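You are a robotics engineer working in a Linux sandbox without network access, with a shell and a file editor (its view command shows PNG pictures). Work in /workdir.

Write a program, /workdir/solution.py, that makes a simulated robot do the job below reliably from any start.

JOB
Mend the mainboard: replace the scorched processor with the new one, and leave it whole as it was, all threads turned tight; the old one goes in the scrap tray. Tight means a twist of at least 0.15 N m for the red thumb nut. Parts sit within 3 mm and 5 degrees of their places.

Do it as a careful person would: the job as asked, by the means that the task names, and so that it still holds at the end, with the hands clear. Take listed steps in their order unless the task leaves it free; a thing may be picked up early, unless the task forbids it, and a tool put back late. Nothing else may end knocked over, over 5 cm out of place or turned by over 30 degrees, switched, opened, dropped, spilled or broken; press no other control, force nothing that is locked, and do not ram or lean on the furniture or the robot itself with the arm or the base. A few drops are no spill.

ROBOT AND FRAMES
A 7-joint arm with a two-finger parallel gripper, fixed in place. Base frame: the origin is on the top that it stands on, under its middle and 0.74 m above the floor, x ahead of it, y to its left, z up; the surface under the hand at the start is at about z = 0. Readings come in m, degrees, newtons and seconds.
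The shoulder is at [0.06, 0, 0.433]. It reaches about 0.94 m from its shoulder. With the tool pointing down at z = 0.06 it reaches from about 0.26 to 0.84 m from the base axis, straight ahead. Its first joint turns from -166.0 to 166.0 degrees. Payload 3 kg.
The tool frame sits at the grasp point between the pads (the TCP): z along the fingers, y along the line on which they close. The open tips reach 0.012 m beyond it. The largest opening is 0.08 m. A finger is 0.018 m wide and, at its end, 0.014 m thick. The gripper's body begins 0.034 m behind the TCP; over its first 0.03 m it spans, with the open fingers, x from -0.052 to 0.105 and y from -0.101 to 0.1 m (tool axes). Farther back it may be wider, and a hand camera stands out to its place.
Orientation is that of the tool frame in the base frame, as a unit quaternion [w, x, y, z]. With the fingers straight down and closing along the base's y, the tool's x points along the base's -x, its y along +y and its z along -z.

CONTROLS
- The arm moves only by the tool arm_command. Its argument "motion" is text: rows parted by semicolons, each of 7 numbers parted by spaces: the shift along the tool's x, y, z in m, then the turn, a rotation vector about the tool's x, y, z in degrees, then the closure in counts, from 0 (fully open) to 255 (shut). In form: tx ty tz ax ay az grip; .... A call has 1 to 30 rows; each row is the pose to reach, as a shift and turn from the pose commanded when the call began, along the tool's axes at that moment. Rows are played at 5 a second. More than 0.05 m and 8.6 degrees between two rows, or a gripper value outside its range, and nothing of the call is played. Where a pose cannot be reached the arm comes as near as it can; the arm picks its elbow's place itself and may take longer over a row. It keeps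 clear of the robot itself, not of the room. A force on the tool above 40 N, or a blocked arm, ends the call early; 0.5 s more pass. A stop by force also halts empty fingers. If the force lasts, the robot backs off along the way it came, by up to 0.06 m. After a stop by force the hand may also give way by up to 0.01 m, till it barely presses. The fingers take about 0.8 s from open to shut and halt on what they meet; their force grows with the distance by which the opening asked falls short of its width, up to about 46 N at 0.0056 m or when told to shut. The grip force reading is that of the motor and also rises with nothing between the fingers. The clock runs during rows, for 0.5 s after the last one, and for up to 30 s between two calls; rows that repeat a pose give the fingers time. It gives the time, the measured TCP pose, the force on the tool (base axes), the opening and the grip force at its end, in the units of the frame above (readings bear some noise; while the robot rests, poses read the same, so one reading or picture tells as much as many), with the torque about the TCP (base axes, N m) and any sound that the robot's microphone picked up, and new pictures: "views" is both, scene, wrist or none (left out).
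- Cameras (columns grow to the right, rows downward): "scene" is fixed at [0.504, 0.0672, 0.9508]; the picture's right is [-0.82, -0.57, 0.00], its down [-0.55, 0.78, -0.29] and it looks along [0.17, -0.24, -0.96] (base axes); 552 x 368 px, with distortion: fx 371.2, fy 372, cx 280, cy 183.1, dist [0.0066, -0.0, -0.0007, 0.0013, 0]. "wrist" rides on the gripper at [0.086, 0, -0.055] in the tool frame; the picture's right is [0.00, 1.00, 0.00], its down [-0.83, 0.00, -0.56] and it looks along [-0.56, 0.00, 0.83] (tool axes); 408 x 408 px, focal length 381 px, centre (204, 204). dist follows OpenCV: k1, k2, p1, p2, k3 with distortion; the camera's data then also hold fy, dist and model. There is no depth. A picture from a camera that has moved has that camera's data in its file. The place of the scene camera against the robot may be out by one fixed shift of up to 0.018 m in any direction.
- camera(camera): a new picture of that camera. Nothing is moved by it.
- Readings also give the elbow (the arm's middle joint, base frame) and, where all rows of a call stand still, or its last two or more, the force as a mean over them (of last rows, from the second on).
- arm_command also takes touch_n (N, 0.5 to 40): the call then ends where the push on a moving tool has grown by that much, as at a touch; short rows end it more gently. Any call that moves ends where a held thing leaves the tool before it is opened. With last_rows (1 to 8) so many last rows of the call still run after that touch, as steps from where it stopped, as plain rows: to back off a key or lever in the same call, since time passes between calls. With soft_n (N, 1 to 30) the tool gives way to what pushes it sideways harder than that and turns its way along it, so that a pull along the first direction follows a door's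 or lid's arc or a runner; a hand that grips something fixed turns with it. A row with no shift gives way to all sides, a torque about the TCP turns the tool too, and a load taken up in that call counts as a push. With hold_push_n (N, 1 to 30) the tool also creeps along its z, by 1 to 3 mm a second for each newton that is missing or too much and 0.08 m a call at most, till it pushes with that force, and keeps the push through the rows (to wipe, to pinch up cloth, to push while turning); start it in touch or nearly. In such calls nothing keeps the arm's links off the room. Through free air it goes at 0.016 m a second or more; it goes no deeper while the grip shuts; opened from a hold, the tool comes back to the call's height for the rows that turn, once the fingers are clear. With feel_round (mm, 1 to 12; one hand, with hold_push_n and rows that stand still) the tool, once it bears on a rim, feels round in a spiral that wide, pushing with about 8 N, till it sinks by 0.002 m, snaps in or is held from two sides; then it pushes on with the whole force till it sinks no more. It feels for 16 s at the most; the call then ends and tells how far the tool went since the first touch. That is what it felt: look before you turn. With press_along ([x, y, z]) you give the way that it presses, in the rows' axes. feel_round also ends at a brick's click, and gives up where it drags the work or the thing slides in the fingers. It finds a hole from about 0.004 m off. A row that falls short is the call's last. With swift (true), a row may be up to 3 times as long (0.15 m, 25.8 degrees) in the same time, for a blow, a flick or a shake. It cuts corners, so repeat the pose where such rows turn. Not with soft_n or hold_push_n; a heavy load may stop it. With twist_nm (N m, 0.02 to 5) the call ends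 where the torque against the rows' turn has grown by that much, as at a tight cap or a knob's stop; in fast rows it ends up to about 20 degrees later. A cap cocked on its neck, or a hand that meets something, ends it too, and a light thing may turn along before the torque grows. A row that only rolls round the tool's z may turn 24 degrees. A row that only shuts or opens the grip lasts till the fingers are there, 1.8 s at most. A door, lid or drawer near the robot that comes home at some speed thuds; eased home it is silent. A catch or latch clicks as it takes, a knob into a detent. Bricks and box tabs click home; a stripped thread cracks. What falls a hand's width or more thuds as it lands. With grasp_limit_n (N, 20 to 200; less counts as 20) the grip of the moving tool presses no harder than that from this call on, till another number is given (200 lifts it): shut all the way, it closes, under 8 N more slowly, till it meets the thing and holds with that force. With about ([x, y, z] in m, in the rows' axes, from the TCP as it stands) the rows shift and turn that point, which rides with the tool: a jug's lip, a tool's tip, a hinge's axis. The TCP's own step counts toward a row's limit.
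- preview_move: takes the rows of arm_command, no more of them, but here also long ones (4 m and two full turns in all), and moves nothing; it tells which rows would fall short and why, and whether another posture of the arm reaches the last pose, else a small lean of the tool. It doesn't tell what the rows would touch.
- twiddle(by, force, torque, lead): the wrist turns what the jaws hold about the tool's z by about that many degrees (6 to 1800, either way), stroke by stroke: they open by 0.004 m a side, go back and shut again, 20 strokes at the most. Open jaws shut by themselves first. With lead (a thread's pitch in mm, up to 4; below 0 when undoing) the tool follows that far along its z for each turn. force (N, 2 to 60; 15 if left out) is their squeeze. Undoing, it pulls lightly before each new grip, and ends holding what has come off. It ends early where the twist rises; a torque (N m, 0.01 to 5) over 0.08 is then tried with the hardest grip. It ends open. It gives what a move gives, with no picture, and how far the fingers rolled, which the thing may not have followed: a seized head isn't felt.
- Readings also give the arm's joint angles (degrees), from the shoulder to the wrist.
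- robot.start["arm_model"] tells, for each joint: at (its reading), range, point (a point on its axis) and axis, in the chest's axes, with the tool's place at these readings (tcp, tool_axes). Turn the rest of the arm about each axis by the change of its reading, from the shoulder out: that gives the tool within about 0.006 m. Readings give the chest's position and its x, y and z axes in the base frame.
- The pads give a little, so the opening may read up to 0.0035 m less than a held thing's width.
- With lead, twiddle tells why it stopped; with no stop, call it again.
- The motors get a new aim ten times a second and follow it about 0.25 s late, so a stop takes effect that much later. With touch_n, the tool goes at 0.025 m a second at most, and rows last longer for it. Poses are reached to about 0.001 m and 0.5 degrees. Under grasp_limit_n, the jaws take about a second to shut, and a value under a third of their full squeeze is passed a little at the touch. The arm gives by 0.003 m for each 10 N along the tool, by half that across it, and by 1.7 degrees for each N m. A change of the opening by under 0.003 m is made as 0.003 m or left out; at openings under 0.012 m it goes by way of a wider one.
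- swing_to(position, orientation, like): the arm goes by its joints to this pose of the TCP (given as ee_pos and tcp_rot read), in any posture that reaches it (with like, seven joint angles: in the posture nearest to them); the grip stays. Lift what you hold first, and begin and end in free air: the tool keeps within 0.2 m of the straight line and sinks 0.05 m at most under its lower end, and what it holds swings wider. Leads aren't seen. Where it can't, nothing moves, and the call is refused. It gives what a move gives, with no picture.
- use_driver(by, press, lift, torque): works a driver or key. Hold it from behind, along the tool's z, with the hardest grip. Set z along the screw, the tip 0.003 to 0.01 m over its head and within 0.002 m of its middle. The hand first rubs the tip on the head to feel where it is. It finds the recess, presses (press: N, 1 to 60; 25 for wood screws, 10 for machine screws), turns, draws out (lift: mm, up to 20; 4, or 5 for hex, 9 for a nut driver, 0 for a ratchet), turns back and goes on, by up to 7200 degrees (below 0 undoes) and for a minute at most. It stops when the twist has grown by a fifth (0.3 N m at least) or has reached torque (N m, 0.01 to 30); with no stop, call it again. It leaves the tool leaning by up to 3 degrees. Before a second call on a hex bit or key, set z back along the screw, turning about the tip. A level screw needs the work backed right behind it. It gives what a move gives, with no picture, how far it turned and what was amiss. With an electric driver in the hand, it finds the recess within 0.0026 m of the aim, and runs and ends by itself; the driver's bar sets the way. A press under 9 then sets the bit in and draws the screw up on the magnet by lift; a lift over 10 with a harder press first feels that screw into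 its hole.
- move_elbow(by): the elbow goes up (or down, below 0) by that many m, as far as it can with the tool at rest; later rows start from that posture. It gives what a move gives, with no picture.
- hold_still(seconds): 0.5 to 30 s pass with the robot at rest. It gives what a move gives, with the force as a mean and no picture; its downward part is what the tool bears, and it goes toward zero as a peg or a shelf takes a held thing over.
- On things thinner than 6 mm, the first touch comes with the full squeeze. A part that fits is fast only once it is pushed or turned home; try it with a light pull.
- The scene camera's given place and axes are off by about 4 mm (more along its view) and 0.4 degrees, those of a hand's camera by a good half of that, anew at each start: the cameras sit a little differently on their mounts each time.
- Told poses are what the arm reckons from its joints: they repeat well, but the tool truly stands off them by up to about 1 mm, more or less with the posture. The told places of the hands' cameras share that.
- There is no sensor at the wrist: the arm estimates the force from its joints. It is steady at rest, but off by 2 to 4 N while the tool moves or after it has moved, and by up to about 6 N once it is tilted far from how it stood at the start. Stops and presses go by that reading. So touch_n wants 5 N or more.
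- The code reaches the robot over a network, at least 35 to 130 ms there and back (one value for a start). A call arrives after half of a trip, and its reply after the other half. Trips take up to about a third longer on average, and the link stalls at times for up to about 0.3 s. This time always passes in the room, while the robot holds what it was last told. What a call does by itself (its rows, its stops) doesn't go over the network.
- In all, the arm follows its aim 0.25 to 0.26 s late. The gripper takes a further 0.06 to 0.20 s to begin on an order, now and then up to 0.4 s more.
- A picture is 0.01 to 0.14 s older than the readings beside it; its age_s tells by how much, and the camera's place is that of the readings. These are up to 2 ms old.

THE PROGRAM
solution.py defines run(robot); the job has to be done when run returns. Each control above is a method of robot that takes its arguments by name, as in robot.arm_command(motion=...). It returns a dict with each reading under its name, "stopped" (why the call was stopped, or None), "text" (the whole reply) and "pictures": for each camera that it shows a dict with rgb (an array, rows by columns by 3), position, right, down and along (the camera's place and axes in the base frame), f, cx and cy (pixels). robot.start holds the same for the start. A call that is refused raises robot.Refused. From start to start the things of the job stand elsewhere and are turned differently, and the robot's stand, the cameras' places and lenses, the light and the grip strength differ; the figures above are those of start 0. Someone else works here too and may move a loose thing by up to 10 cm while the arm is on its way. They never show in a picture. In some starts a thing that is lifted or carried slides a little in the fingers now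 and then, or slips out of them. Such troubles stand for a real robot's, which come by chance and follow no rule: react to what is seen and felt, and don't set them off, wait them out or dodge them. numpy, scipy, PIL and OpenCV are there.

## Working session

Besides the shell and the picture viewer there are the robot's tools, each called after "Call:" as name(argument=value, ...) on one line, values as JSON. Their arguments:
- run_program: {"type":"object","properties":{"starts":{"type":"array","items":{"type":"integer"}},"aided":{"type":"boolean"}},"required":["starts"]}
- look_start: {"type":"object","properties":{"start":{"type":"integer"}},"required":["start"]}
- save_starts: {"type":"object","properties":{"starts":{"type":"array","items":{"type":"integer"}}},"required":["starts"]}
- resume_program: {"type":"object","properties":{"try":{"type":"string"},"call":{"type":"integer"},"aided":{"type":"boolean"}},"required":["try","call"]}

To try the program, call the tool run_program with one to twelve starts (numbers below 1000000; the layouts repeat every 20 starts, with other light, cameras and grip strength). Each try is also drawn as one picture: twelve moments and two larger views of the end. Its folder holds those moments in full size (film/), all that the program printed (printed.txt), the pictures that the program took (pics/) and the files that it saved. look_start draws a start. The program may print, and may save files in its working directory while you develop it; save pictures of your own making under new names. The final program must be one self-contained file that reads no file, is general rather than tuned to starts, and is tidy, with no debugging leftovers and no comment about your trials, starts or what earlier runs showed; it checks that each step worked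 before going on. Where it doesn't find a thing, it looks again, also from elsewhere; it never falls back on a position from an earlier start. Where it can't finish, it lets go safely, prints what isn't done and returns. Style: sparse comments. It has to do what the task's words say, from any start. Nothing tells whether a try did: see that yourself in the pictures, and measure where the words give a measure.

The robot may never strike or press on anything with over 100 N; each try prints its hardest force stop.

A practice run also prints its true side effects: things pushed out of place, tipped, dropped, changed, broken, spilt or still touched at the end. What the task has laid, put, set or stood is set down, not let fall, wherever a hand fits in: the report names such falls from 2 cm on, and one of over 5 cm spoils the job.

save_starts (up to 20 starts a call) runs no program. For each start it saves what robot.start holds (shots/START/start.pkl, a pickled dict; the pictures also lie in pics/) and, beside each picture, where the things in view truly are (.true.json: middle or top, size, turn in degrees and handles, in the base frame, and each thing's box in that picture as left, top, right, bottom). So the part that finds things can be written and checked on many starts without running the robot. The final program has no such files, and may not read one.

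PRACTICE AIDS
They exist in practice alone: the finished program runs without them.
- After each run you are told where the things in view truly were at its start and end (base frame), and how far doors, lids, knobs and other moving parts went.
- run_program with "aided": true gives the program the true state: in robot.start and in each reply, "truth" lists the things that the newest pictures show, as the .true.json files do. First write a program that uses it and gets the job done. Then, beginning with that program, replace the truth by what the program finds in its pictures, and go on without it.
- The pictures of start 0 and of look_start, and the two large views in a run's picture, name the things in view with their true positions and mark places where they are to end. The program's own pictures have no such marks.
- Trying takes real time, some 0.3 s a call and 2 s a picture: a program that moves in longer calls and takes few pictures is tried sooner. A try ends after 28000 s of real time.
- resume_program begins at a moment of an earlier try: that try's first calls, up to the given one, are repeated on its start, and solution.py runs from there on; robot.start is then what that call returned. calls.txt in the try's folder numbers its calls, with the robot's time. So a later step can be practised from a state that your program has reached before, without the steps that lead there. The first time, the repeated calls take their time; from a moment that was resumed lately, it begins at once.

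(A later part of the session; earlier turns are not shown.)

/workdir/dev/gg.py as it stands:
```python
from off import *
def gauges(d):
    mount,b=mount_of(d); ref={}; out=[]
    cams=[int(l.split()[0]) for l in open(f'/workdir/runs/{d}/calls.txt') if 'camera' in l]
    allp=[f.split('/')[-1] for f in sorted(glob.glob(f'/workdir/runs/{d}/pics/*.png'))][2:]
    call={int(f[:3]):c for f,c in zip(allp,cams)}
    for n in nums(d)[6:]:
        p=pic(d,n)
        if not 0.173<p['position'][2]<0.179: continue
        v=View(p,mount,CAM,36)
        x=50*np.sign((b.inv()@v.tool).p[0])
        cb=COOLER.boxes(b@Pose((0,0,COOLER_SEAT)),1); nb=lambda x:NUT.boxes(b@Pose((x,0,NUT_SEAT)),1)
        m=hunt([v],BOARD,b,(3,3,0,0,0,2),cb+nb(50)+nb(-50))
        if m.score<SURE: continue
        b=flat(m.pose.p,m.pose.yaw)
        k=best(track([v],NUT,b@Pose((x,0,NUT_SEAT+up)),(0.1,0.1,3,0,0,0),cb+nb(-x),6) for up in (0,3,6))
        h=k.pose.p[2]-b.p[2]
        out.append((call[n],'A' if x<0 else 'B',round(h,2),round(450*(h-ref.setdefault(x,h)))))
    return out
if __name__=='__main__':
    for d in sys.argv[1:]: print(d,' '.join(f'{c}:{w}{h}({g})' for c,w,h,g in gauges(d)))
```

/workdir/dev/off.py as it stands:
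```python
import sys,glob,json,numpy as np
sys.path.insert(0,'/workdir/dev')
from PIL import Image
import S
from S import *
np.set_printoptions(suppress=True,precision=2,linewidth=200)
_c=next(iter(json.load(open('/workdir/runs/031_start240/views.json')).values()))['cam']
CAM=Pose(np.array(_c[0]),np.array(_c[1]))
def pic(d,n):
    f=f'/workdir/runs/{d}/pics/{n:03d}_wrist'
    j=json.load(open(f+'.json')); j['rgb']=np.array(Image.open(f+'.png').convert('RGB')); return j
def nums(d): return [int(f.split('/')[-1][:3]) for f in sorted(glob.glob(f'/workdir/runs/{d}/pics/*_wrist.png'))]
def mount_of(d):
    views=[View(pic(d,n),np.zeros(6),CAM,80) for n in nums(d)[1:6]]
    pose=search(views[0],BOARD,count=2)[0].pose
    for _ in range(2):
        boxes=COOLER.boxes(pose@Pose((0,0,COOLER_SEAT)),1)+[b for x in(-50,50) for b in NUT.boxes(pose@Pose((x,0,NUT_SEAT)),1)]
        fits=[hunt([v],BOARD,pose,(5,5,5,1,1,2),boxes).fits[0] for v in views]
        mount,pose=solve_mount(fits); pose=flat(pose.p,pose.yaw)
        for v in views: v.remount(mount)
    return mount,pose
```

```bash
cd /workdir; cat src/h_bench.py; ls runs/047_start358; sed -n 195,360p runs/047_start358/calls.txt | cut -c1-170
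```

```text
# ---------------------------------------------------------------- keeping track of things

CHIP_SEAT, COOLER_SEAT, NUT_SEAT, NUT_PERCH = 21.7, 26.7, 31.7, 36.0
TRAY_FLOOR, STAND_TOP, TALLEST_LOOSE = 4.0, 15.0, 38.0
NUT_HEAD, NUT_LEAN = (0, 0, 31.5), 82
OVERHEAD, WORK_RADIUS, FINGERTIPS = 300, 220, 12

# The levels and leans at which a loose thing is looked for: first the likely ones, then the others.
RESTS = {TRAY: [[(0, 0)]],
         CHIP: [[(STAND_TOP, 0)], [(15, 20), (15, 40)]],
         COOLER: [[(0, 0)], [(COOLER_SEAT, 0), (15, 15), (18, 30)], [(30, 55)]],
         NUT: [[(0, 0), (10, NUT_LEAN), (38, 180)], [(22, 0), (50, 0), (10, 28), (18, 55), (40, 110)]]}

Hold = namedtuple('Hold', 'widths opening squeeze height slack turns footprint')
NUT_HOLD = Hold((18.5, 23.5), 36, 30, 33.0, 9, sorted(range(-180, 180, 30), key=abs), [(-14, 14, -33, 33)])
ENDWISE_HOLD = NUT_HOLD._replace(widths=(34.5, 42), opening=50, height=18.85)
CHIP_HOLD = Hold((27, 39.5), 46, 22, 9.6, 5.5, (-90, 90), [(-20, 20, -44, 44), (-44, 44, -20, 20)])
COOLER_HOLD = Hold((49.5, 54.5), 64, 35, 20.0, 13, (0, 180),
                   [(-61, 61, -10, 10), (-27, 27, -27, 27), (-11, 11, -47, 47)])
Way = namedtuple('Way', 'tool hold drawback')


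class Part:
    def __init__(self, name, model, hold=None, seat=None):
        self.name, self.model, self.hold, self.seat = name, model, hold, seat
        self.pose = None
        self.mounted = self.lost = self.astray = False


def gold_corner_first(views, pose):
    """A processor's pose, turned so that its gold corner lies toward its +x and +y."""
    corner = np.array([(12.5, 12.5, 4.9), (9, 13, 4.9), (13, 9, 4.9), (11, 11, 4.9)])
    poses = [pose.turned(turn) for turn in range(0, 360, 90)]
    gold = np.mean([[view.colours(each(corner)) @ CHANNELS[GOLD] for view in views] for each in poses], (1, 2))
    second, first = np.sort(gold)[-2:]
    if first < second + 12:
        raise Mishap('the gold corner of the processor is not to be seen')
    return poses[gold.argmax()]


def scorched(view, pose):
    middle = view.colours(pose(lattice((-3, -3, 4.9), (3, 3, 4.9), 2)))
    corners = view.colours(pose(lattice((-12.5, -12.5, 4.9), (12.5, 12.5, 4.9), 25)))
    return np.median(middle[:, 1]) < 0.8 * np.median(corners[:, 1])


def face_down(view, pose):
    """Whether a processor shows its green underside."""
    return view.colours(pose(lattice((-12, -12, 2), (12, 12, 2), 4)), view.paint(GREEN)).mean() > 0.75


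def finned(view, pose):
    """Whether stripes at the even pitch of the cooler's fins show there."""
    points = lattice((-24, -18, COOLER.top), (24, 18, COOLER.top), 1)
    shades = view.colours(pose(points)).mean(1)
    shades -= shades.mean()
    ripple = abs(shades @ np.exp(2j * np.pi * points[:, 0] / FIN_PITCH))
    return ripple > 0.3 * np.sqrt(len(points) / 2 * (shades @ shades + 1))


class Bench:
    """Where the board and its parts are, and how to see that again."""

    def __init__(self, arm):
        self.arm = arm
        self.board, self.tray = Part('mainboard', BOARD), Part('scrap tray', TRAY)
        self.cooler = Part('cooler', COOLER, COOLER_HOLD, Pose((0, 0, COOLER_SEAT)))
        self.old, self.new = (Part(name + ' processor', CHIP, CHIP_HOLD, Pose((0, 0, CHIP_SEAT)))
                              for name in ('scorched', 'new'))
        self.nuts = [Part(name + ' nut', NUT, NUT_HOLD, Pose((x, 0, NUT_SEAT)))
                     for name, x in (('first', -50), ('second', 50))]
        self.parts = [self.cooler, self.old, self.new] + self.nuts
        self.load = self.grip = self.ground = self.home = None

    def pose_of(self, part):
        return self.arm.pose @ self.grip if part is self.load else part.pose

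    def boxes(self, but):
        """The parts that may hide one from a camera."""
        return [solid for part in self.parts if part is not but and part.pose
                for solid in part.model.boxes(self.pose_of(part), 3 if part is self.load else 1)]

    def obstacles(self, but):
        return [solid for thing in self.parts + [self.board, self.tray] if thing is not but and thing.pose
                for solid in thing.model.boxes(thing.pose)]

    def set_board(self, pose):
        for part in self.parts:
            if part.mounted:
                part.pose = pose @ (self.board.pose.inv() @ part.pose if part.pose else part.seat)
        self.board.pose = pose

    def safe_height(self, poses):
        """How high the tool must be at these poses for the hand and its load to pass over everything."""
        local = [underside(self.arm.width)]
        if self.load:
            local.append(self.grip(self.load.model.hull))
        points = np.array([pose.at_height(0)(np.vstack(local)) for pose in poses])
        tops = np.maximum(skyline(self.obstacles(self.load), points, 6) + 10, TALLEST_LOOSE + 5)
        return max((tops - points[..., 2]).max(), self.free_height(poses) if self.load else 0)

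    def free_height(self, poses):
        """How high the tool must be for a load that slides down to the fingertips to clear the board."""
        points = np.array([(pose.at_height(0) @ self.grip)(self.load.model.hull) for pose in poses])
        slide = points[..., 2].max() + FINGERTIPS
        return (skyline(BOARD.boxes(self.board.pose), points, 6) + slide - points[..., 2]).max()

    def in_the_clear(self, tool):
        return not self.ground or self.ground.danger(tool(underside(self.arm.width))) < tool.p[2] / 3

    def travel(self, target):
        """Go there no higher than need be, so that a load that slips has no long fall."""
        stride = 25 if self.load else 40
        way = [self.arm.aim, *map(reachable, self.arm.route(target, stride)[:-1]), target]
        floor = [0] + [self.safe_height([a] + straight(a, b, 10)) for a, b in zip(way, way[1:])] + [0]
        way = [pose.at_height(max(pose.p[2], *floor[i:i + 2])) for i, pose in enumerate(way)]
        way = [self.arm.aim, way[0]] + way + [way[-1], target, target]
        path = [pose for a, b in zip(way, way[1:]) for pose in straight(a, b, 1.1 * stride)]
        for clear, poses in groupby(path, self.in_the_clear):
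            if clear:
                self.arm.follow(list(poses))
            elif self.arm.follow(list(poses), touch_n=12):
                self.arm.rise(30)
                raise Mishap('the hand met something on its way')

    def gaze(self, point, yaw, height):
        """A picture of a point; the hand leans to keep the arm at ease, and stays near the board."""
        def aimed(pitch):
            tool = hand((0, 0, height), yaw, pitch)
            eye = tool @ self.arm.camera
            return tool.shifted(point - eye.p + eye.R[:, 2] * eye.p[2] / eye.R[2, 2])

        def strain(pitch):
            wrist = apart(aimed(pitch)((0, 0, -210)), 0)
            return max(REACH[0] + 0.4 * height - wrist, wrist - REACH[1], 0) + 2 * abs(pitch)

        tool = aimed(min(range(-20, 31, 5), key=strain))
        if self.board.pose:
            tool = tool.shifted(-excess(tool.p, self.board.pose.p, WORK_RADIUS))
        if height < OVERHEAD and not self.in_the_clear(tool):
            return self.gaze(point, yaw, OVERHEAD)
        self.arm.raise_elbow()
        self.travel(reachable(tool))
        return self.arm.view()

    def wide_views(self, centre, heights=(370,)):
        ahead = flat(centre * [1, 1, 0], bearing(centre))
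        for height in (190, 370) if self.load else heights:
            yield self.gaze(ahead.p, ahead.yaw, height)
        for shift, turn in (((0, 0, 0), -70), ((0, 0, 0), 90), ((-80, 0, 0), 0), ((0, 100, 0), 35),
                            ((0, -100, 0), -20), ((100, 0, 0), 0)):
            yield self.gaze(ahead(shift), ahead.yaw + turn, OVERHEAD)

    def scout(self):
        """Places where the board may be, before anything is known of it."""
        if self.arm.aim.p[2] < 360:
            self.arm.go(self.arm.aim.at_height(370))
        for heading in (None, 0, -35, 35, -70, 70):
            if heading is not None:
                self.arm.go(hand(flat((0, 0, 370), heading)((380, 0, 0)), heading))
            for camera in ('scene', 'wrist'):
                for match in search(self.arm.view(camera), BOARD, count=5):
                    if match.score > LIKELY and apart(match.pose.p, 0) < REACH[1] + 30:
                        yield match.pose.p

    def survey(self):
        """Find the board, and learn from it how the camera sits on the hand."""
        for place in self.scout():
            matches = search(next(self.wide_views(place)), BOARD, count=2)
            if matches and matches[0].score > SURE:
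                break
        else:
            raise Stuck('the mainboard is nowhere to be seen')
        for part in self.parts:
            part.mounted = part is not self.new
        self.set_board(matches[0].pose)
        views = [matches[0].fits[0].view]
        for turn, height in ((115, 120), (35, 140), (-45, 110), (-120, 140)):
            self.travel(hand(self.board.pose.raised(height).p, bearing(place) + WRIST_MIDDLE + turn))
            views.append(self.arm.view())
        for _ in range(2):
            matches = [hunt([view], BOARD, self.board.pose, (5, 5, 5, 1, 1, 2), self.boxes(self.board))
                       for view in views]
            fits = [match.fits[0] for match in matches if match.score > CERTAIN]
            if len(fits) < 4:
                raise Mishap('the board was not seen from all sides')
            mount, pose = solve_mount(fits)
            self.set_board(flat(pose.p, pose.yaw))
            for view in views:
                view.remount(mount)
        if any(apart(fit.pose.p, pose.p) > 1.5 for fit in fits[1:]):
            raise Mishap('the pictures of the board do not agree')
        self.arm.mount, self.home = mount, self.board.pose

    def watch_board(self, view):
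        """Measure the board in a picture; tell whether it still is about where it was."""
        before = self.board.pose
        match = hunt([view], BOARD, before, (3, 3, 0, 0, 0, 2), self.boxes(self.board))
        if match.score > SURE:
            self.set_board(flat(match.pose.p, match.pose.yaw))
            return apart(match.pose.p, before.p) < 6
        for wide in self.wide_views(before.p):
            for match in search(wide, BOARD, before.p[2], boxes=self.boxes(self.board), count=3):
                if match.score > SURE:
                    self.set_board(match.pose.at_height(before.p[2]))
                    return False
        raise Stuck('the mainboard is nowhere to be seen')

    def over_board(self, tool):
        """Bring the tool to a pose in the board's frame, and measure the board from there."""
        for _ in range(4):
            self.travel(self.board.pose @ tool)
            view = self.arm.view()
            if self.watch_board(view):
                return view
            tool = tool.raised(15)
        raise Mishap('the board could not be measured')

    def seated(self, part, view):
        """Whether a part sits in its seat, the right way round; if not, it counts as lost."""
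        seat = self.board.pose @ part.seat
        match = track([view], part.model, seat, (2, 2, 1, 2, 2, 2), self.boxes(part), 5)
        known = match.score > LIKELY and match.pose.tilt < 3 and self.identify(part, match)
        off = seat.step_to(part.pose)
        part.mounted = known and np.linalg.norm(off[:3]) < 2.2 and abs(off[5]) < 3
        part.lost = not part.mounted
        if part.mounted:
            part.pose = seat
        return part.mounted

    def candidates(self, part, view):
        """What may be the part in a picture, leaving out its twin where that is known to be."""
        model, matches = part.model, []
        twins = [self.pose_of(other)(model.middle) for other in self.parts
                 if other is not part and other.model is model and other.pose]
        for rests in RESTS[model]:
            matches += [match for level, lean in rests for match in search(view, model, level, lean)
                        if match.score > POSSIBLE and REACH[0] - 60 < apart(match.pose.p, 0) < REACH[1] + 80
                        and all(view.gap(match.pose(model.middle), twin) > 10 for twin in twins)]
            if any(match.score > CERTAIN for match in matches):
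                break
        return ranked(matches)

    def sightings(self, part):
        """Matches that may be a loose thing, each from a wide picture and, for its height, a nearer one."""
        model = part.model
        views = self.wide_views(part.pose.p, (190, 370)) if part.pose else self.wide_views(self.board.pose.p)
        for view in views:
            matches = self.candidates(part, view)
            while matches and model is not TRAY:
                place = matches[0].pose(model.middle)
                alike = [view.gap(match.pose(model.middle), place) < model.radius + 5 for match in matches]
                turn = -60 if wrist_turn(place, view.tool.yaw) > -80 else 60
                side = self.gaze(place, view.tool.yaw + turn, 150)
                yield best(cross_bearing(match, side, model, self.boxes(part)) for match in compress(matches, alike))
                matches = list(compress(matches, np.invert(alike)))
            yield from matches

    def measure(self, part, yaw_for, earlier=()):
        height = part.hold.height + 55 if part.hold else 60 if self.load else 110
        self.travel(reachable(hand(part.pose.raised(height).p, yaw_for(part.pose))))
        freedom = LOOSE if earlier or part.pose.tilt > 1 else (4, 4, 0, 0, 0, 4)
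        match = hunt([*earlier, self.arm.view()], part.model, part.pose, freedom, self.boxes(part),
                     SURE if self.load else CERTAIN)
        return match.fits[-1].score > SURE and self.identify(part, match)

    def convincing(self, part, sighting):
        """Print may pass for a part, so more is asked of a sighting in an unlikely place."""
        pose, last = sighting.pose, sighting.fits[-1]
        if part is self.cooler and apart(pose.p, part.pose.p) > 50 and not finned(last.view, pose):
            return False
        return last.score > (CERTAIN if self.ground.danger(pose(part.model.hull)) > 30 else LIKELY)

    def locate(self, part, yaw_for):
        """Measure a loose thing from close above, the hand at the yaw that suits its pose."""
        if part.pose and not part.lost and self.measure(part, yaw_for):
            return
        last_known, part.lost, part.astray = part.pose, True, bool(part.pose)
        for sighting in self.sightings(part):
            try:
                if (self.convincing(part, sighting) and self.identify(part, sighting)
                        and self.measure(part, yaw_for, [fit.view for fit in sighting.fits[1:]])):
                    last_known, part.lost = part.pose, False
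                    return
            finally:
                part.pose = last_known
        raise Stuck(f'the {part.name} is nowhere to be seen')

    def identify(self, part, match):
        """Take a match for the part, the right way round, unless it is the other processor."""
        pose, views = match.pose, [fit.view for fit in match.fits]
        bench = self.board.pose.p[2]
        if pose.tilt < 5:
            pose = flat(pose.p, pose.yaw).at_height(bench if pose.p[2] < bench + 2 else pose.p[2])
        if pose.tilt > 170:
            pose = hand(pose.p, pose.yaw)
        if part.model is CHIP and face_down(views[-1], pose):
            pose = pose if pose.tilt > 90 else pose @ hand((0, 0, 2.2))
        elif part.model is CHIP:
            if pose.tilt > 90 or any(scorched(view, pose) for view in views) != (part is self.old):
                return False
            pose = gold_corner_first(views, pose)
        elif part is self.cooler and abs(wrap(pose.yaw - part.pose.yaw)) > 90:
            pose = pose.turned(180)
        part.pose = pose
        return True

    def watch_load(self, view):
        """Measure where the held part sits in the fingers; it may have slid or swung there.

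        One picture tells little of the distance, so the simplest change that fits it is believed.
        """
        def fit(slide, freedom, doubt):
            guess = (view.tool @ self.grip).raised(-slide)
            match = track([view], self.load.model, guess, freedom, reach=6, frame=view.tool)
            drift = apart(match.pose.p, guess.p)
            return match._replace(score=match.score - doubt - np.clip(0.1 * (drift - 1.3), 0, 0.1))

        depth = 0.05 if self.load.model is NUT else 0.4
        matches = [fit(0, (1.5, 1.5, depth, 0.1, 0.1, 1), 0)]
        if matches[0].score < 0.85:
            matches += [fit(slide, (depth, 1.5, 2, 0.1, 0.1, 1), 0.04) for slide in range(2, 17, 2)]
            matches += [fit(slide, (3, 1.5, 2, 0.3, 3, 1), 0.1) for slide in range(-4, 17, 2)]
        match = best(matches)
        if match.score > POSSIBLE:
            self.grip = view.tool.inv() @ match.pose
calls.txt
film
film.png
pics
printed.txt
solution.py
195 694.7 s camera
196 696.3 s arm_command
197 700.1 s arm_command
198 701.6 s arm_command
199 702.6 s arm_command
200 704.1 s arm_command
201 705.9 s arm_command
202 706.0 s camera
203 707.1 s arm_command
204 709.7 s arm_command
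205 712.9 s arm_command
206 775.4 s twiddle
207 776.7 s arm_command
208 781.8 s arm_command
209 783.5 s arm_command
210 783.6 s camera
211 784.6 s arm_command
212 787.2 s arm_command
213 790.5 s arm_command
214 852.4 s twiddle
215 853.2 s arm_command
216 858.4 s arm_command
217 859.4 s arm_command
218 859.5 s camera
219 863.8 s arm_command
220 863.9 s camera
221 864.8 s arm_command
222 867.4 s arm_command
223 870.7 s arm_command
224 872.1 s arm_command
225 874.1 s arm_command
226 878.3 s arm_command
227 878.4 s camera
228 879.7 s arm_command
229 883.7 s arm_command
230 884.8 s arm_command
231 886.2 s arm_command
232 888.1 s arm_command
233 888.2 s camera
234 889.1 s arm_command
235 891.7 s arm_command
236 895.0 s arm_command
237 956.6 s twiddle
238 957.5 s arm_command
239 962.6 s arm_command
240 964.0 s arm_command
241 964.1 s camera
242 965.2 s arm_command
243 967.8 s arm_command
244 971.2 s arm_command
245 1038.5 s twiddle
246 1039.3 s arm_command
247 1044.4 s arm_command
248 1045.3 s arm_command
249 1045.4 s camera
250 1047.9 s arm_command
251 1048.0 s camera
252 1049.0 s arm_command
253 1051.6 s arm_command
254 1055.0 s arm_command
255 1056.3 s arm_command
256 1058.3 s arm_command
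257 1059.8 s arm_command
258 1061.1 s arm_command
259 1062.1 s arm_command
260 1064.2 s arm_command
261 1065.2 s arm_command
262 1066.4 s arm_command
263 1067.4 s arm_command
264 1069.5 s arm_command
265 1071.1 s arm_command
266 1072.3 s arm_command
267 1073.3 s arm_command
268 1075.4 s arm_command
269 1076.8 s arm_command
270 1078.1 s arm_command
271 1079.1 s arm_command
272 1081.1 s arm_command
273 1082.2 s arm_command
274 1083.4 s arm_command
275 1084.7 s arm_command
276 1086.7 s arm_command
277 1088.2 s arm_command
278 1089.5 s arm_command
279 1090.5 s arm_command
280 1092.8 s arm_command
281 1092.9 s camera
282 1094.1 s arm_command
283 1096.7 s arm_command
284 1100.2 s arm_command
285 1101.4 s arm_command
286 1103.4 s arm_command
287 1104.5 s arm_command
288 1105.8 s arm_command
289 1106.8 s arm_command
290 1108.8 s arm_command
291 1110.3 s arm_command
292 1111.6 s arm_command
293 1112.6 s arm_command
294 1114.7 s arm_command
295 1115.8 s arm_command
296 1117.0 s arm_command
297 1118.0 s arm_command
298 1120.1 s arm_command
299 1121.2 s arm_command
300 1122.4 s arm_command
301 1123.4 s arm_command
302 1125.5 s arm_command
303 1127.0 s arm_command
304 1128.3 s arm_command
305 1129.5 s arm_command
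306 1131.8 s arm_command
307 1132.0 s camera
308 1132.9 s arm_command
309 1135.5 s arm_command
310 1138.9 s arm_command
311 1140.4 s arm_command
312 1142.4 s arm_command
313 1143.9 s arm_command
314 1145.2 s arm_command
315 1146.4 s arm_command
316 1148.4 s arm_command
317 1150.0 s arm_command
318 1151.2 s arm_command
319 1152.2 s arm_command
320 1154.5 s arm_command
321 1154.6 s camera
322 1155.5 s arm_command
323 1158.2 s arm_command
324 1161.4 s arm_command
325 1162.5 s arm_command
326 1164.5 s arm_command
327 1165.5 s arm_command
328 1166.7 s arm_command
329 1168.0 s arm_command
330 1170.1 s arm_command
331 1171.1 s arm_command
332 1172.3 s arm_command
333 1173.3 s arm_command
334 1175.6 s arm_command
335 1175.7 s camera
336 1176.7 s arm_command
337 1179.3 s arm_command
338 1182.5 s arm_command
339 1183.8 s arm_command
340 1185.8 s arm_command
341 1186.9 s arm_command
342 1188.1 s arm_command
343 1189.3 s arm_command
344 1191.3 s arm_command
345 1192.4 s arm_command
346 1193.6 s arm_command
347 1194.6 s arm_command
348 1196.7 s arm_command
349 1196.8 s camera
350 1199.2 s arm_command
351 1199.3 s camera
352 1201.2 s arm_command
353 1201.4 s camera
354 1202.3 s arm_command
355 1205.0 s arm_command
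356 1208.4 s arm_command
357 1209.6 s arm_command
358 1211.7 s arm_command
359 1212.7 s arm_command
360 1213.9 s arm_command
```

```bash
cd /workdir/dev; for s in 352 353 354 355 356 357 359 360 361 362 363; do (python gg.py 047_start$s > /tmp/gg_$s.txt 2>&1 &) ; done; sleep 100; cat /tmp/gg_3*.txt
```

```text
047_start352 19:A31.45(0) 27:A33.53(935) 35:A35.56(1849) 60:B31.75(0) 68:B33.7(879) 76:B35.67(1766) 200:A36.31(2187) 208:A33.91(1104) 217:A31.74(129) 232:B36.42(2105) 239:B34.77(1361) 247:B33.2(653) 254:B31.75(4) 256:A31.64(87) 278:B31.74(-1) 296:A31.45(-1) 314:B31.6(-67) 328:A31.37(-35) 330:B31.64(-46)
047_start353 19:A31.51(0) 27:A33.62(950) 35:A35.61(1846) 57:B31.79(0) 65:B33.61(818) 73:B35.67(1744) 192:A36.38(2193) 200:A34.04(1141) 208:A31.63(56) 223:B36.31(2037) 231:B34.06(1020) 238:B31.85(25) 240:A31.69(84) 258:B31.72(-32) 272:A31.43(-36) 290:B31.66(-57) 308:A31.45(-26) 310:B31.71(-38)
047_start354 20:A31.6(0) 28:A33.73(958) 36:A35.65(1824) 54:B30.96(0) 62:B33.21(1012) 70:B35.26(1939) 227:A36.23(2086) 235:A34.47(1292) 243:A32.97(615) 252:A31.56(-16) 267:B36.12(2324) 275:B33.65(1213) 283:B31.13(80) 285:A31.79(87) 307:B31.3(155) 309:B31.31(160) 316:A31.51(-41) 330:B31.88(415) 332:B31.28(148) 339:B31.12(73) 353:B31.05(43) 367:A31.68(37) 369:B31.17(96)
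047_start355 21:A31.56(0) 29:A33.57(904) 37:A35.59(1813) 63:B31.7(0) 71:B33.68(888) 79:B35.71(1802) 348:A36.4(2180) 356:A33.95(1076) 364:A31.64(35) 379:B36.47(2144) 387:B34.48(1250) 395:B32.46(341) 403:B31.8(47) 405:A31.63(31) 423:B31.77(31) 437:A31.57(6) 467:B31.69(-3) 489:A31.55(-3) 491:B31.59(-49)
047_start356 19:A31.61(0) 27:A33.76(966) 35:A35.69(1834) 57:B31.52(0) 65:B33.67(964) 73:B35.68(1871) 198:A36.38(2144) 206:A34.66(1372) 214:A31.95(152) 222:A31.78(76) 237:B36.34(2169) 245:B34.12(1168) 252:B32.81(581) 259:B31.69(77) 261:A31.66(23) 279:B31.73(91) 293:A31.51(-48) 307:B31.5(-9) 325:A31.52(-40) 327:B31.67(67)
047_start357 19:A31.5(0) 27:A33.58(936) 35:A35.68(1879) 59:B31.58(0) 67:B33.49(860) 75:B35.5(1762) 226:A36.39(2198) 234:A34.45(1325) 242:A32.43(416) 250:A31.69(84) 265:B36.33(2139) 273:B34.29(1220) 280:B33.1(685) 287:B31.56(-8) 289:A31.61(50) 311:B31.61(12) 325:A31.47(-16) 339:B31.55(-12) 353:A31.54(17) 355:B31.45(-59)
047_start359 20:A31.65(0) 28:A33.84(984) 36:A35.5(1735) 60:B30.95(0) 68:B33.41(1105) 76:B35.05(1845) 261:A36.34(2112) 268:A35.1(1554) 275:A33.41(791) 284:A31.96(141) 291:A31.71(27) 308:B35.96(2254) 316:B34.0(1370) 323:B32.78(822) 330:B31.21(116) 337:A31.87(99) 355:B31.28(148) 385:A31.82(77) 403:B31.24(129) 417:B31.14(83) 431:A31.82(75) 433:B31.15(89)
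047_start360 19:A31.53(0) 27:A33.72(984) 35:A35.75(1897) 55:B31.75(0) 63:B33.76(905) 71:B35.78(1815) 205:A36.4(2192) 212:A34.37(1276) 220:A31.84(138) 227:A31.61(32) 243:B36.47(2126) 251:B34.28(1139) 259:B31.71(-17) 261:A31.58(21) 279:B31.89(63) 293:A31.47(-27) 307:B31.72(-11) 321:A31.48(-23) 323:B31.64(-48)
047_start361 19:A31.63(0) 27:A33.74(951) 35:A35.82(1885) 55:B31.7(0) 63:B33.81(950) 71:B35.76(1828) 208:A36.43(2163) 216:A34.15(1137) 224:A31.97(155) 232:A31.79(75) 247:B36.6(2206) 255:B34.08(1072) 263:B32.18(217) 270:B31.75(24) 272:A31.78(70) 294:B31.79(43) 308:A31.63(3) 330:B31.73(13) 344:A31.6(-13) 346:B31.77(32)
047_start362 20:A31.55(0) 28:A33.62(933) 36:A35.72(1878) 60:B31.64(0) 68:B33.53(849) 76:B35.61(1788) 199:A36.41(2185) 207:A34.14(1164) 215:A31.88(149) 223:A31.63(35) 239:B36.43(2158) 247:B34.03(1076) 255:B31.69(24) 257:A31.59(18) 275:B31.79(68) 289:A31.51(-16) 303:B31.64(-2) 317:A31.5(-21) 319:B31.54(-46)
047_start363 19:A31.5(0) 27:A33.57(931) 35:A35.56(1824) 57:B31.66(0) 65:B33.47(815) 73:B35.52(1736) 218:A36.4(2203) 226:A34.43(1316) 234:A32.39(398) 242:A31.68(78) 257:B36.33(2100) 265:B33.76(944) 272:B32.27(277) 274:A31.74(104) 300:B31.66(-1) 314:A31.48(-10) 332:B31.43(-103) 350:A31.5(-1) 352:B31.45(-94)
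```

```bash
cd /workdir; cat dev/x_mode.py; echo ------; cat dev/x_mode2.py; echo -----; cat dev/off.py; ls runs | sed 's/_start.*//' | uniq -c | tr '\n' ' '; grep -l "_mode" runs/*/solution.py
```

```text
_ST={'mount': [1.3442413696879134, 1.5403019644453804, 0.8861975078907468, -0.22089384396939096, 0.16878742042389044, -0.03919179289120457], 'closure': 140, 'parts': {'cooler': [['P', [630.0279779294057, -301.284237543948, 26.692381588380865], [[0.9999834703322905, 0.005749701052114911, 0.0], [-0.005749701052114912, 0.9999834703322903, 0.0], [0.0, 0.0, 0.999999999999999]]], True], 'scorched processor': [['P', [592.8225694354783, -127.10926358701907, 3.992315835739062], [[-0.5109884393447897, -0.859587584168115, 0.0], [0.859587584168115, -0.5109884393447897, 0.0], [0.0, 0.0, 1.0]]], False], 'new processor': [['P', [630.0279779294057, -301.284237543948, 21.692381588380865], [[0.9999834703322906, 0.005749701052114911, 0.0], [-0.0057497010521149125, 0.9999834703322903, 0.0], [0.0, 0.0, 0.999999999999999]]], True], 'first nut': [['P', [580.0288044127913, -300.99675249134225, 31.432213970247766], [[0.9999834703322905, 0.005749701052114912, 0.0], [-0.005749701052114912, 0.9999834703322904, 0.0], [0.0, 0.0, 0.9999999999999994]]], True], 'second nut': [['P', [680.0271514460202, -301.57172259655374, 32.11766220488314], [[0.9999834703322906, 0.0057497010521149125, 0.0], [-0.0057497010521149125, 0.9999834703322906, 0.0], [0.0, 0.0, 0.9999999999999999]]], True], 'mainboard': [['P', [630.0279779294057, -301.284237543948, -0.007618411619101654], [[0.9999834703322906, 0.0057497010521149125, 0.0], [-0.0057497010521149125, 0.9999834703322906, -0.0], [-0.0, 0.0, 0.9999999999999999]]], False], 'scrap tray': [['P', [593.0335321088274, -127.24342416624157, -0.0076678294092689635], [[-0.5095798523684785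, -0.8604233690806634, 0.0], [0.8604233690806634, -0.5095798523684785, 0.0], [0.0, 0.0, 1.0]]], False]}}
def _restore(self):
    self.arm.mount=np.array(_ST['mount'])
    for p in self.parts+[self.board,self.tray]:
        f,m=_ST['parts'][p.name]; p.pose=Pose(f[1],np.array(f[2])); p.mounted=m
    self.home=self.board.pose
def _exp(self):
    _restore(self)
    a=self.arm; A,B=self.nuts; tot={A:2140,B:1941}
    def truth():
        T=a.robot.r.camera(camera='wrist')['truth']; a.robot.n+=1
        y=[x['yaw'] for x in T if x['name']=='red thumb nut' and apart(np.array(x['centre'])*1e3,a.aim.p)<10][0]
        return y,' '.join(f"{x['name'][0]}{x['foot_top_z'][0]*1e3:.0f}/{x['foot_top_z'][1]*1e3:.0f}" for x in T if x['name'] in('processor','finned cooler'))
    def to(nut,goal,n=9):
        h=self.engage(nut); y,s=truth(); out=[nut.name[0],f'h{h:.2f}',s,tot[nut]]
        for _ in range(n):
            d=np.clip(goal-tot[nut],-60,60)
            if abs(d)<4: break
            a.grasp(200); a.play([a.aim.turned(d*k/60) for k in (12,24,36,46,52,56,60)]); w=a.reading['torque'][2]
            a.jaws(29); w-=a.reading['torque'][2]; a.play([a.aim.turned(-d*k/3) for k in (1,2,3)])
            y2,s=truth(); e=wrap(y-y2); tot[nut]+=round(e); y=y2; out.append(f'{tot[nut]}:{w:.2f}')
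            if abs(e)<8 and abs(d)>30: break
        print(*out)
    for b in (2090,2060,2030,2000,1970,1940):
        to(B,b); to(A,2600)
        if tot[A]>2400: break
        to(A,2100)
    to(B,2600)
    to(B,2000); to(A,2000); to(B,2120); to(A,2600); to(B,2600); to(A,2600)
Job.steps = lambda self: [('exp', lambda: _exp(self))]
def _setup(spy):
    spy.start=dict(spy.start,pictures=spy.r.camera(camera='wrist')['pictures']); spy.n+=1
------

_ST={'mount': [1.3442413696879134, 1.5403019644453804, 0.8861975078907468, -0.22089384396939096, 0.16878742042389044, -0.03919179289120457], 'closure': 140, 'parts': {'cooler': [['P', [630.0279779294057, -301.284237543948, 26.692381588380865], [[0.9999834703322905, 0.005749701052114911, 0.0], [-0.005749701052114912, 0.9999834703322903, 0.0], [0.0, 0.0, 0.999999999999999]]], True], 'scorched processor': [['P', [592.8225694354783, -127.10926358701907, 3.992315835739062], [[-0.5109884393447897, -0.859587584168115, 0.0], [0.859587584168115, -0.5109884393447897, 0.0], [0.0, 0.0, 1.0]]], False], 'new processor': [['P', [630.0279779294057, -301.284237543948, 21.692381588380865], [[0.9999834703322906, 0.005749701052114911, 0.0], [-0.0057497010521149125, 0.9999834703322903, 0.0], [0.0, 0.0, 0.999999999999999]]], True], 'first nut': [['P', [580.0288044127913, -300.99675249134225, 31.432213970247766], [[0.9999834703322905, 0.005749701052114912, 0.0], [-0.005749701052114912, 0.9999834703322904, 0.0], [0.0, 0.0, 0.9999999999999994]]], True], 'second nut': [['P', [680.0271514460202, -301.57172259655374, 32.11766220488314], [[0.9999834703322906, 0.0057497010521149125, 0.0], [-0.0057497010521149125, 0.9999834703322906, 0.0], [0.0, 0.0, 0.9999999999999999]]], True], 'mainboard': [['P', [630.0279779294057, -301.284237543948, -0.007618411619101654],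 [[0.9999834703322906, 0.0057497010521149125, 0.0], [-0.0057497010521149125, 0.9999834703322906, -0.0], [-0.0, 0.0, 0.9999999999999999]]], False], 'scrap tray': [['P', [593.0335321088274, -127.24342416624157, -0.0076678294092689635], [[-0.5095798523684785, -0.8604233690806634, 0.0], [0.8604233690806634, -0.5095798523684785, 0.0], [0.0, 0.0, 1.0]]], False]}}
def _restore(self):
    self.arm.mount=np.array(_ST['mount'])
    for p in self.parts+[self.board,self.tray]:
        f,m=_ST['parts'][p.name]; p.pose=Pose(f[1],np.array(f[2])); p.mounted=m
    self.home=self.board.pose
def _exp(self):
    _restore(self); A,B=self.nuts; z=self.board.pose.p[2]
    self.tight_heights={A:31.42-z,B:31.62-z}; self.to_turn={A:20,B:219}
Job.steps = lambda self: [('exp', lambda: _exp(self)),('tighten',self.tighten)]
def _setup(spy):
    spy.start=dict(spy.start,pictures=spy.r.camera(camera='wrist')['pictures']); spy.n+=1
-----
import sys,glob,json,numpy as np
sys.path.insert(0,'/workdir/dev')
from PIL import Image
import S
from S import *
np.set_printoptions(suppress=True,precision=2,linewidth=200)
_c=next(iter(json.load(open('/workdir/runs/031_start240/views.json')).values()))['cam']
CAM=Pose(np.array(_c[0]),np.array(_c[1]))
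def pic(d,n):
    f=f'/workdir/runs/{d}/pics/{n:03d}_wrist'
    j=json.load(open(f+'.json')); j['rgb']=np.array(Image.open(f+'.png').convert('RGB')); return j
def nums(d): return [int(f.split('/')[-1][:3]) for f in sorted(glob.glob(f'/workdir/runs/{d}/pics/*_wrist.png'))]
def mount_of(d):
    views=[View(pic(d,n),np.zeros(6),CAM,80) for n in nums(d)[1:6]]
    pose=search(views[0],BOARD,count=2)[0].pose
    for _ in range(2):
        boxes=COOLER.boxes(pose@Pose((0,0,COOLER_SEAT)),1)+[b for x in(-50,50) for b in NUT.boxes(pose@Pose((x,0,NUT_SEAT)),1)]
        fits=[hunt([v],BOARD,pose,(5,5,5,1,1,2),boxes).fits[0] for v in views]
        mount,pose=solve_mount(fits); pose=flat(pose.p,pose.yaw)
        for v in views: v.remount(mount)
    return mount,pose
      1 002       1 003       1 004       1 005       1 006       1 007       1 008       6 009       1 010       2 011       2 012       2 013       6 014      12 015      10 016      12 017      12 018      12 019       2 020      12 021      10 022      12 023      12 024       1 025       1 026       1 027       1 028       1 029       1 030      12 031      12 032      12 034       1 035       1 036       1 037       8 038       1 039       1 040       1 041       1 042       1 043       1 044       1 045       1 046      12 047 runs/011_start11/solution.py
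runs/011_start3/solution.py
runs/012_start11/solution.py
runs/012_start3/solution.py
runs/013_start11/solution.py
runs/013_start3/solution.py
runs/014_start20/solution.py
runs/014_start21/solution.py
runs/014_start22/solution.py
runs/014_start25/solution.py
runs/014_start26/solution.py
runs/014_start31/solution.py
runs/015_start21/solution.py
runs/015_start25/solution.py
runs/015_start26/solution.py
runs/015_start31/solution.py
runs/015_start32/solution.py
runs/015_start33/solution.py
runs/015_start35/solution.py
runs/015_start36/solution.py
runs/015_start38/solution.py
runs/015_start43/solution.py
runs/015_start49/solution.py
runs/015_start50/solution.py
runs/016_start60/solution.py
runs/016_start61/solution.py
runs/016_start62/solution.py
runs/016_start63/solution.py
runs/016_start64/solution.py
runs/016_start65/solution.py
runs/016_start66/solution.py
runs/016_start67/solution.py
runs/016_start68/solution.py
runs/016_start69/solution.py
runs/017_start60/solution.py
runs/017_start61/solution.py
runs/017_start62/solution.py
runs/017_start64/solution.py
runs/017_start65/solution.py
runs/017_start66/solution.py
runs/017_start69/solution.py
runs/017_start70/solution.py
runs/017_start71/solution.py
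runs/017_start74/solution.py
runs/017_start77/solution.py
runs/017_start79/solution.py
runs/018_start60/solution.py
runs/018_start61/solution.py
runs/018_start64/solution.py
runs/018_start65/solution.py
runs/018_start66/solution.py
runs/018_start69/solution.py
runs/018_start70/solution.py
runs/018_start71/solution.py
runs/018_start74/solution.py
runs/018_start79/solution.py
runs/018_start83/solution.py
runs/018_start88/solution.py
runs/019_start100/solution.py
runs/019_start101/solution.py
runs/019_start102/solution.py
runs/019_start103/solution.py
runs/019_start104/solution.py
runs/019_start105/solution.py
runs/019_start106/solution.py
runs/019_start107/solution.py
runs/019_start108/solution.py
runs/019_start109/solution.py
runs/019_start110/solution.py
runs/019_start111/solution.py
runs/020_start107/solution.py
runs/020_start111/solution.py
runs/021_start104/solution.py
runs/021_start106/solution.py
runs/021_start108/solution.py
runs/021_start112/solution.py
runs/021_start113/solution.py
runs/021_start114/solution.py
runs/021_start115/solution.py
runs/021_start116/solution.py
runs/021_start117/solution.py
runs/021_start118/solution.py
runs/021_start119/solution.py
runs/021_start121/solution.py
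runs/022_start122/solution.py
runs/022_start123/solution.py
runs/022_start125/solution.py
runs/022_start127/solution.py
runs/022_start128/solution.py
runs/022_start129/solution.py
runs/022_start130/solution.py
runs/022_start131/solution.py
runs/022_start134/solution.py
runs/022_start136/solution.py
runs/023_start200/solution.py
runs/023_start201/solution.py
runs/023_start202/solution.py
runs/023_start203/solution.py
runs/023_start204/solution.py
runs/023_start205/solution.py
runs/023_start206/solution.py
runs/023_start207/solution.py
runs/023_start208/solution.py
runs/023_start209/solution.py
runs/023_start214/solution.py
runs/023_start219/solution.py
runs/024_start206/solution.py
runs/024_start210/solution.py
runs/024_start211/solution.py
runs/024_start212/solution.py
runs/024_start213/solution.py
runs/024_start215/solution.py
runs/024_start216/solution.py
runs/024_start217/solution.py
runs/024_start218/solution.py
runs/024_start222/solution.py
runs/024_start227/solution.py
runs/024_start239/solution.py
runs/025_start217/solution.py
runs/026_start217/solution.py
runs/027_start217/solution.py
runs/028_start217/solution.py
runs/029_start217/solution.py
runs/030_start217/solution.py
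runs/031_start240/solution.py
runs/031_start241/solution.py
runs/031_start242/solution.py
runs/031_start243/solution.py
runs/031_start244/solution.py
runs/031_start245/solution.py
runs/031_start246/solution.py
runs/031_start247/solution.py
runs/031_start248/solution.py
runs/031_start249/solution.py
runs/031_start250/solution.py
runs/031_start251/solution.py
runs/032_start312/solution.py
runs/032_start313/solution.py
runs/032_start314/solution.py
runs/032_start315/solution.py
runs/032_start316/solution.py
runs/032_start317/solution.py
runs/032_start318/solution.py
runs/032_start319/solution.py
runs/032_start320/solution.py
runs/032_start321/solution.py
runs/032_start322/solution.py
runs/032_start323/solution.py
runs/034_start324/solution.py
runs/034_start325/solution.py
runs/034_start326/solution.py
runs/034_start327/solution.py
runs/034_start328/solution.py
runs/034_start329/solution.py
runs/034_start330/solution.py
runs/034_start331/solution.py
runs/034_start332/solution.py
runs/034_start333/solution.py
runs/034_start334/solution.py
runs/034_start335/solution.py
runs/038_start336/solution.py
runs/038_start337/solution.py
runs/038_start338/solution.py
runs/038_start339/solution.py
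runs/038_start340/solution.py
runs/038_start341/solution.py
runs/038_start342/solution.py
runs/038_start343/solution.py
runs/041_start336/solution.py
runs/042_start336/solution.py
runs/043_start336/solution.py
runs/044_start336/solution.py
runs/045_start336/solution.py
runs/046_start336/solution.py
runs/047_start352/solution.py
runs/047_start353/solution.py
runs/047_start354/solution.py
runs/047_start355/solution.py
runs/047_start356/solution.py
runs/047_start357/solution.py
runs/047_start358/solution.py
runs/047_start359/solution.py
runs/047_start360/solution.py
runs/047_start361/solution.py
runs/047_start362/solution.py
runs/047_start363/solution.py
```

View /workdir/runs/047_start358/film.png

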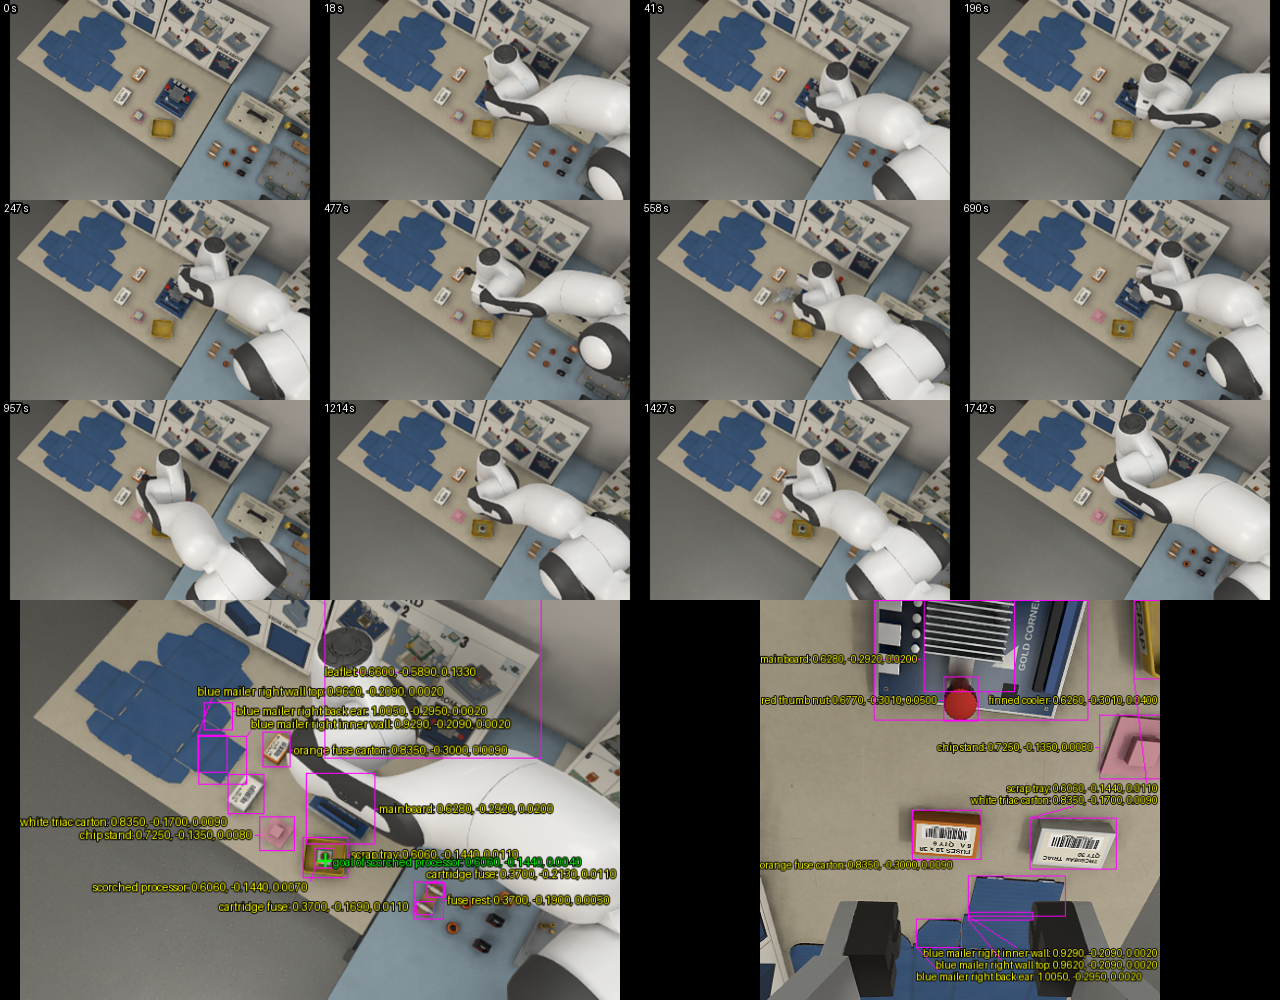

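```bash
cd /workdir; for r in 025 026 027 028 029 030; do echo == $r; grep -v '^$' runs/${r}_start217/printed.txt | cut -c1-260 | head -40; done
```

```text
== 025
Traceback (most recent call last):
  File "solution.py", line 1657, in run
    _run(spy)
    ~~~~^^^^^
  File "solution.py", line 1566, in run
    job = Job(Arm(robot))
              ~~~^^^^^^^
  File "solution.py", line 704, in __init__
    self.camera = self.pose.inv() @ View(robot.start['pictures']['wrist']).told
                                         ~~~~~~~~~~~~~~~~~~~~~~~^^^^^^^^^
KeyError: 'wrist'
== 026
s h32.24 f27/54 1941 2001:-0.10 2062:-0.01 2089:-0.05
f h31.49 p22/27 f27/54 2140 2200:-0.02 2246:0.07 2252:0.18
f h31.21 p22/27 f26/54 2252 2200:-0.06 2140:0.14 2100:-0.01
s h31.87 f27/54 2089 2060:0.01
f h31.49 p22/27 f27/54 2100 2160:-0.01 2220:0.23 2259:0.22 2265:0.11
f h31.24 p22/27 f26/54 2265 2217:-0.13 2157:-0.03 2099:0.13
s h31.96 f27/54 2060 2030:0.03
f h31.62 p22/27 f27/54 2099 2159:0.01 2219:-0.04 2271:0.22 2277:0.34
f h31.16 p22/27 f26/54 2277 2218:0.00 2158:-0.02 2100:0.02
s h31.96 f27/54 2030 2000:0.01
f h31.59 p22/27 f27/54 2100 2160:0.10 2220:0.04 2276:0.17 2289:0.17 2293:0.22
f h31.09 p22/27 f26/54 2293 2236:-0.03 2176:0.03 2116:0.00 2099:-0.01
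s h32.05 f27/54 2000 1970:0.03
f h31.53 p22/27 f27/54 2099 2159:0.04 2220:0.07 2280:0.01 2340:-0.02 2400:0.13 2460:-0.02 2512:0.31 2531:0.32 2537:0.24
s h32.09 f26/54 1970 2028:0.17 2087:0.36 2140:0.28 2163:0.40 2170:0.18
s h31.64 f26/54 2170 2118:-0.12 2061:-0.10 2001:-0.16
f h30.53 p21/27 f26/54 2537 2509:-0.13 2449:-0.02 2390:-0.05 2329:0.03 2269:0.03 2210:0.01 2149:0.00 2089:0.03 2030:0.01
s h31.98 f27/54 2001 2061:-0.08 2120:0.03
f h31.71 p22/27 f27/54 2030 2091:0.03 2151:0.01 2211:0.29 2236:0.09 2241:0.21
s h31.71 f26/54 2120 2173:0.25 2180:0.24
f h31.31 p22/27 f26/54 2241 2241:0.37
Done: exp
== 027
Done: exp
Stopped: the nuts are tight, but sit deeper than they did. Not done: tighten
== 028
Done: exp
Done: tighten
== 029
Done: exp
Stopped: the first nut does not run down its stud. Not done: tighten
== 030
Done: exp
Done: tighten
```

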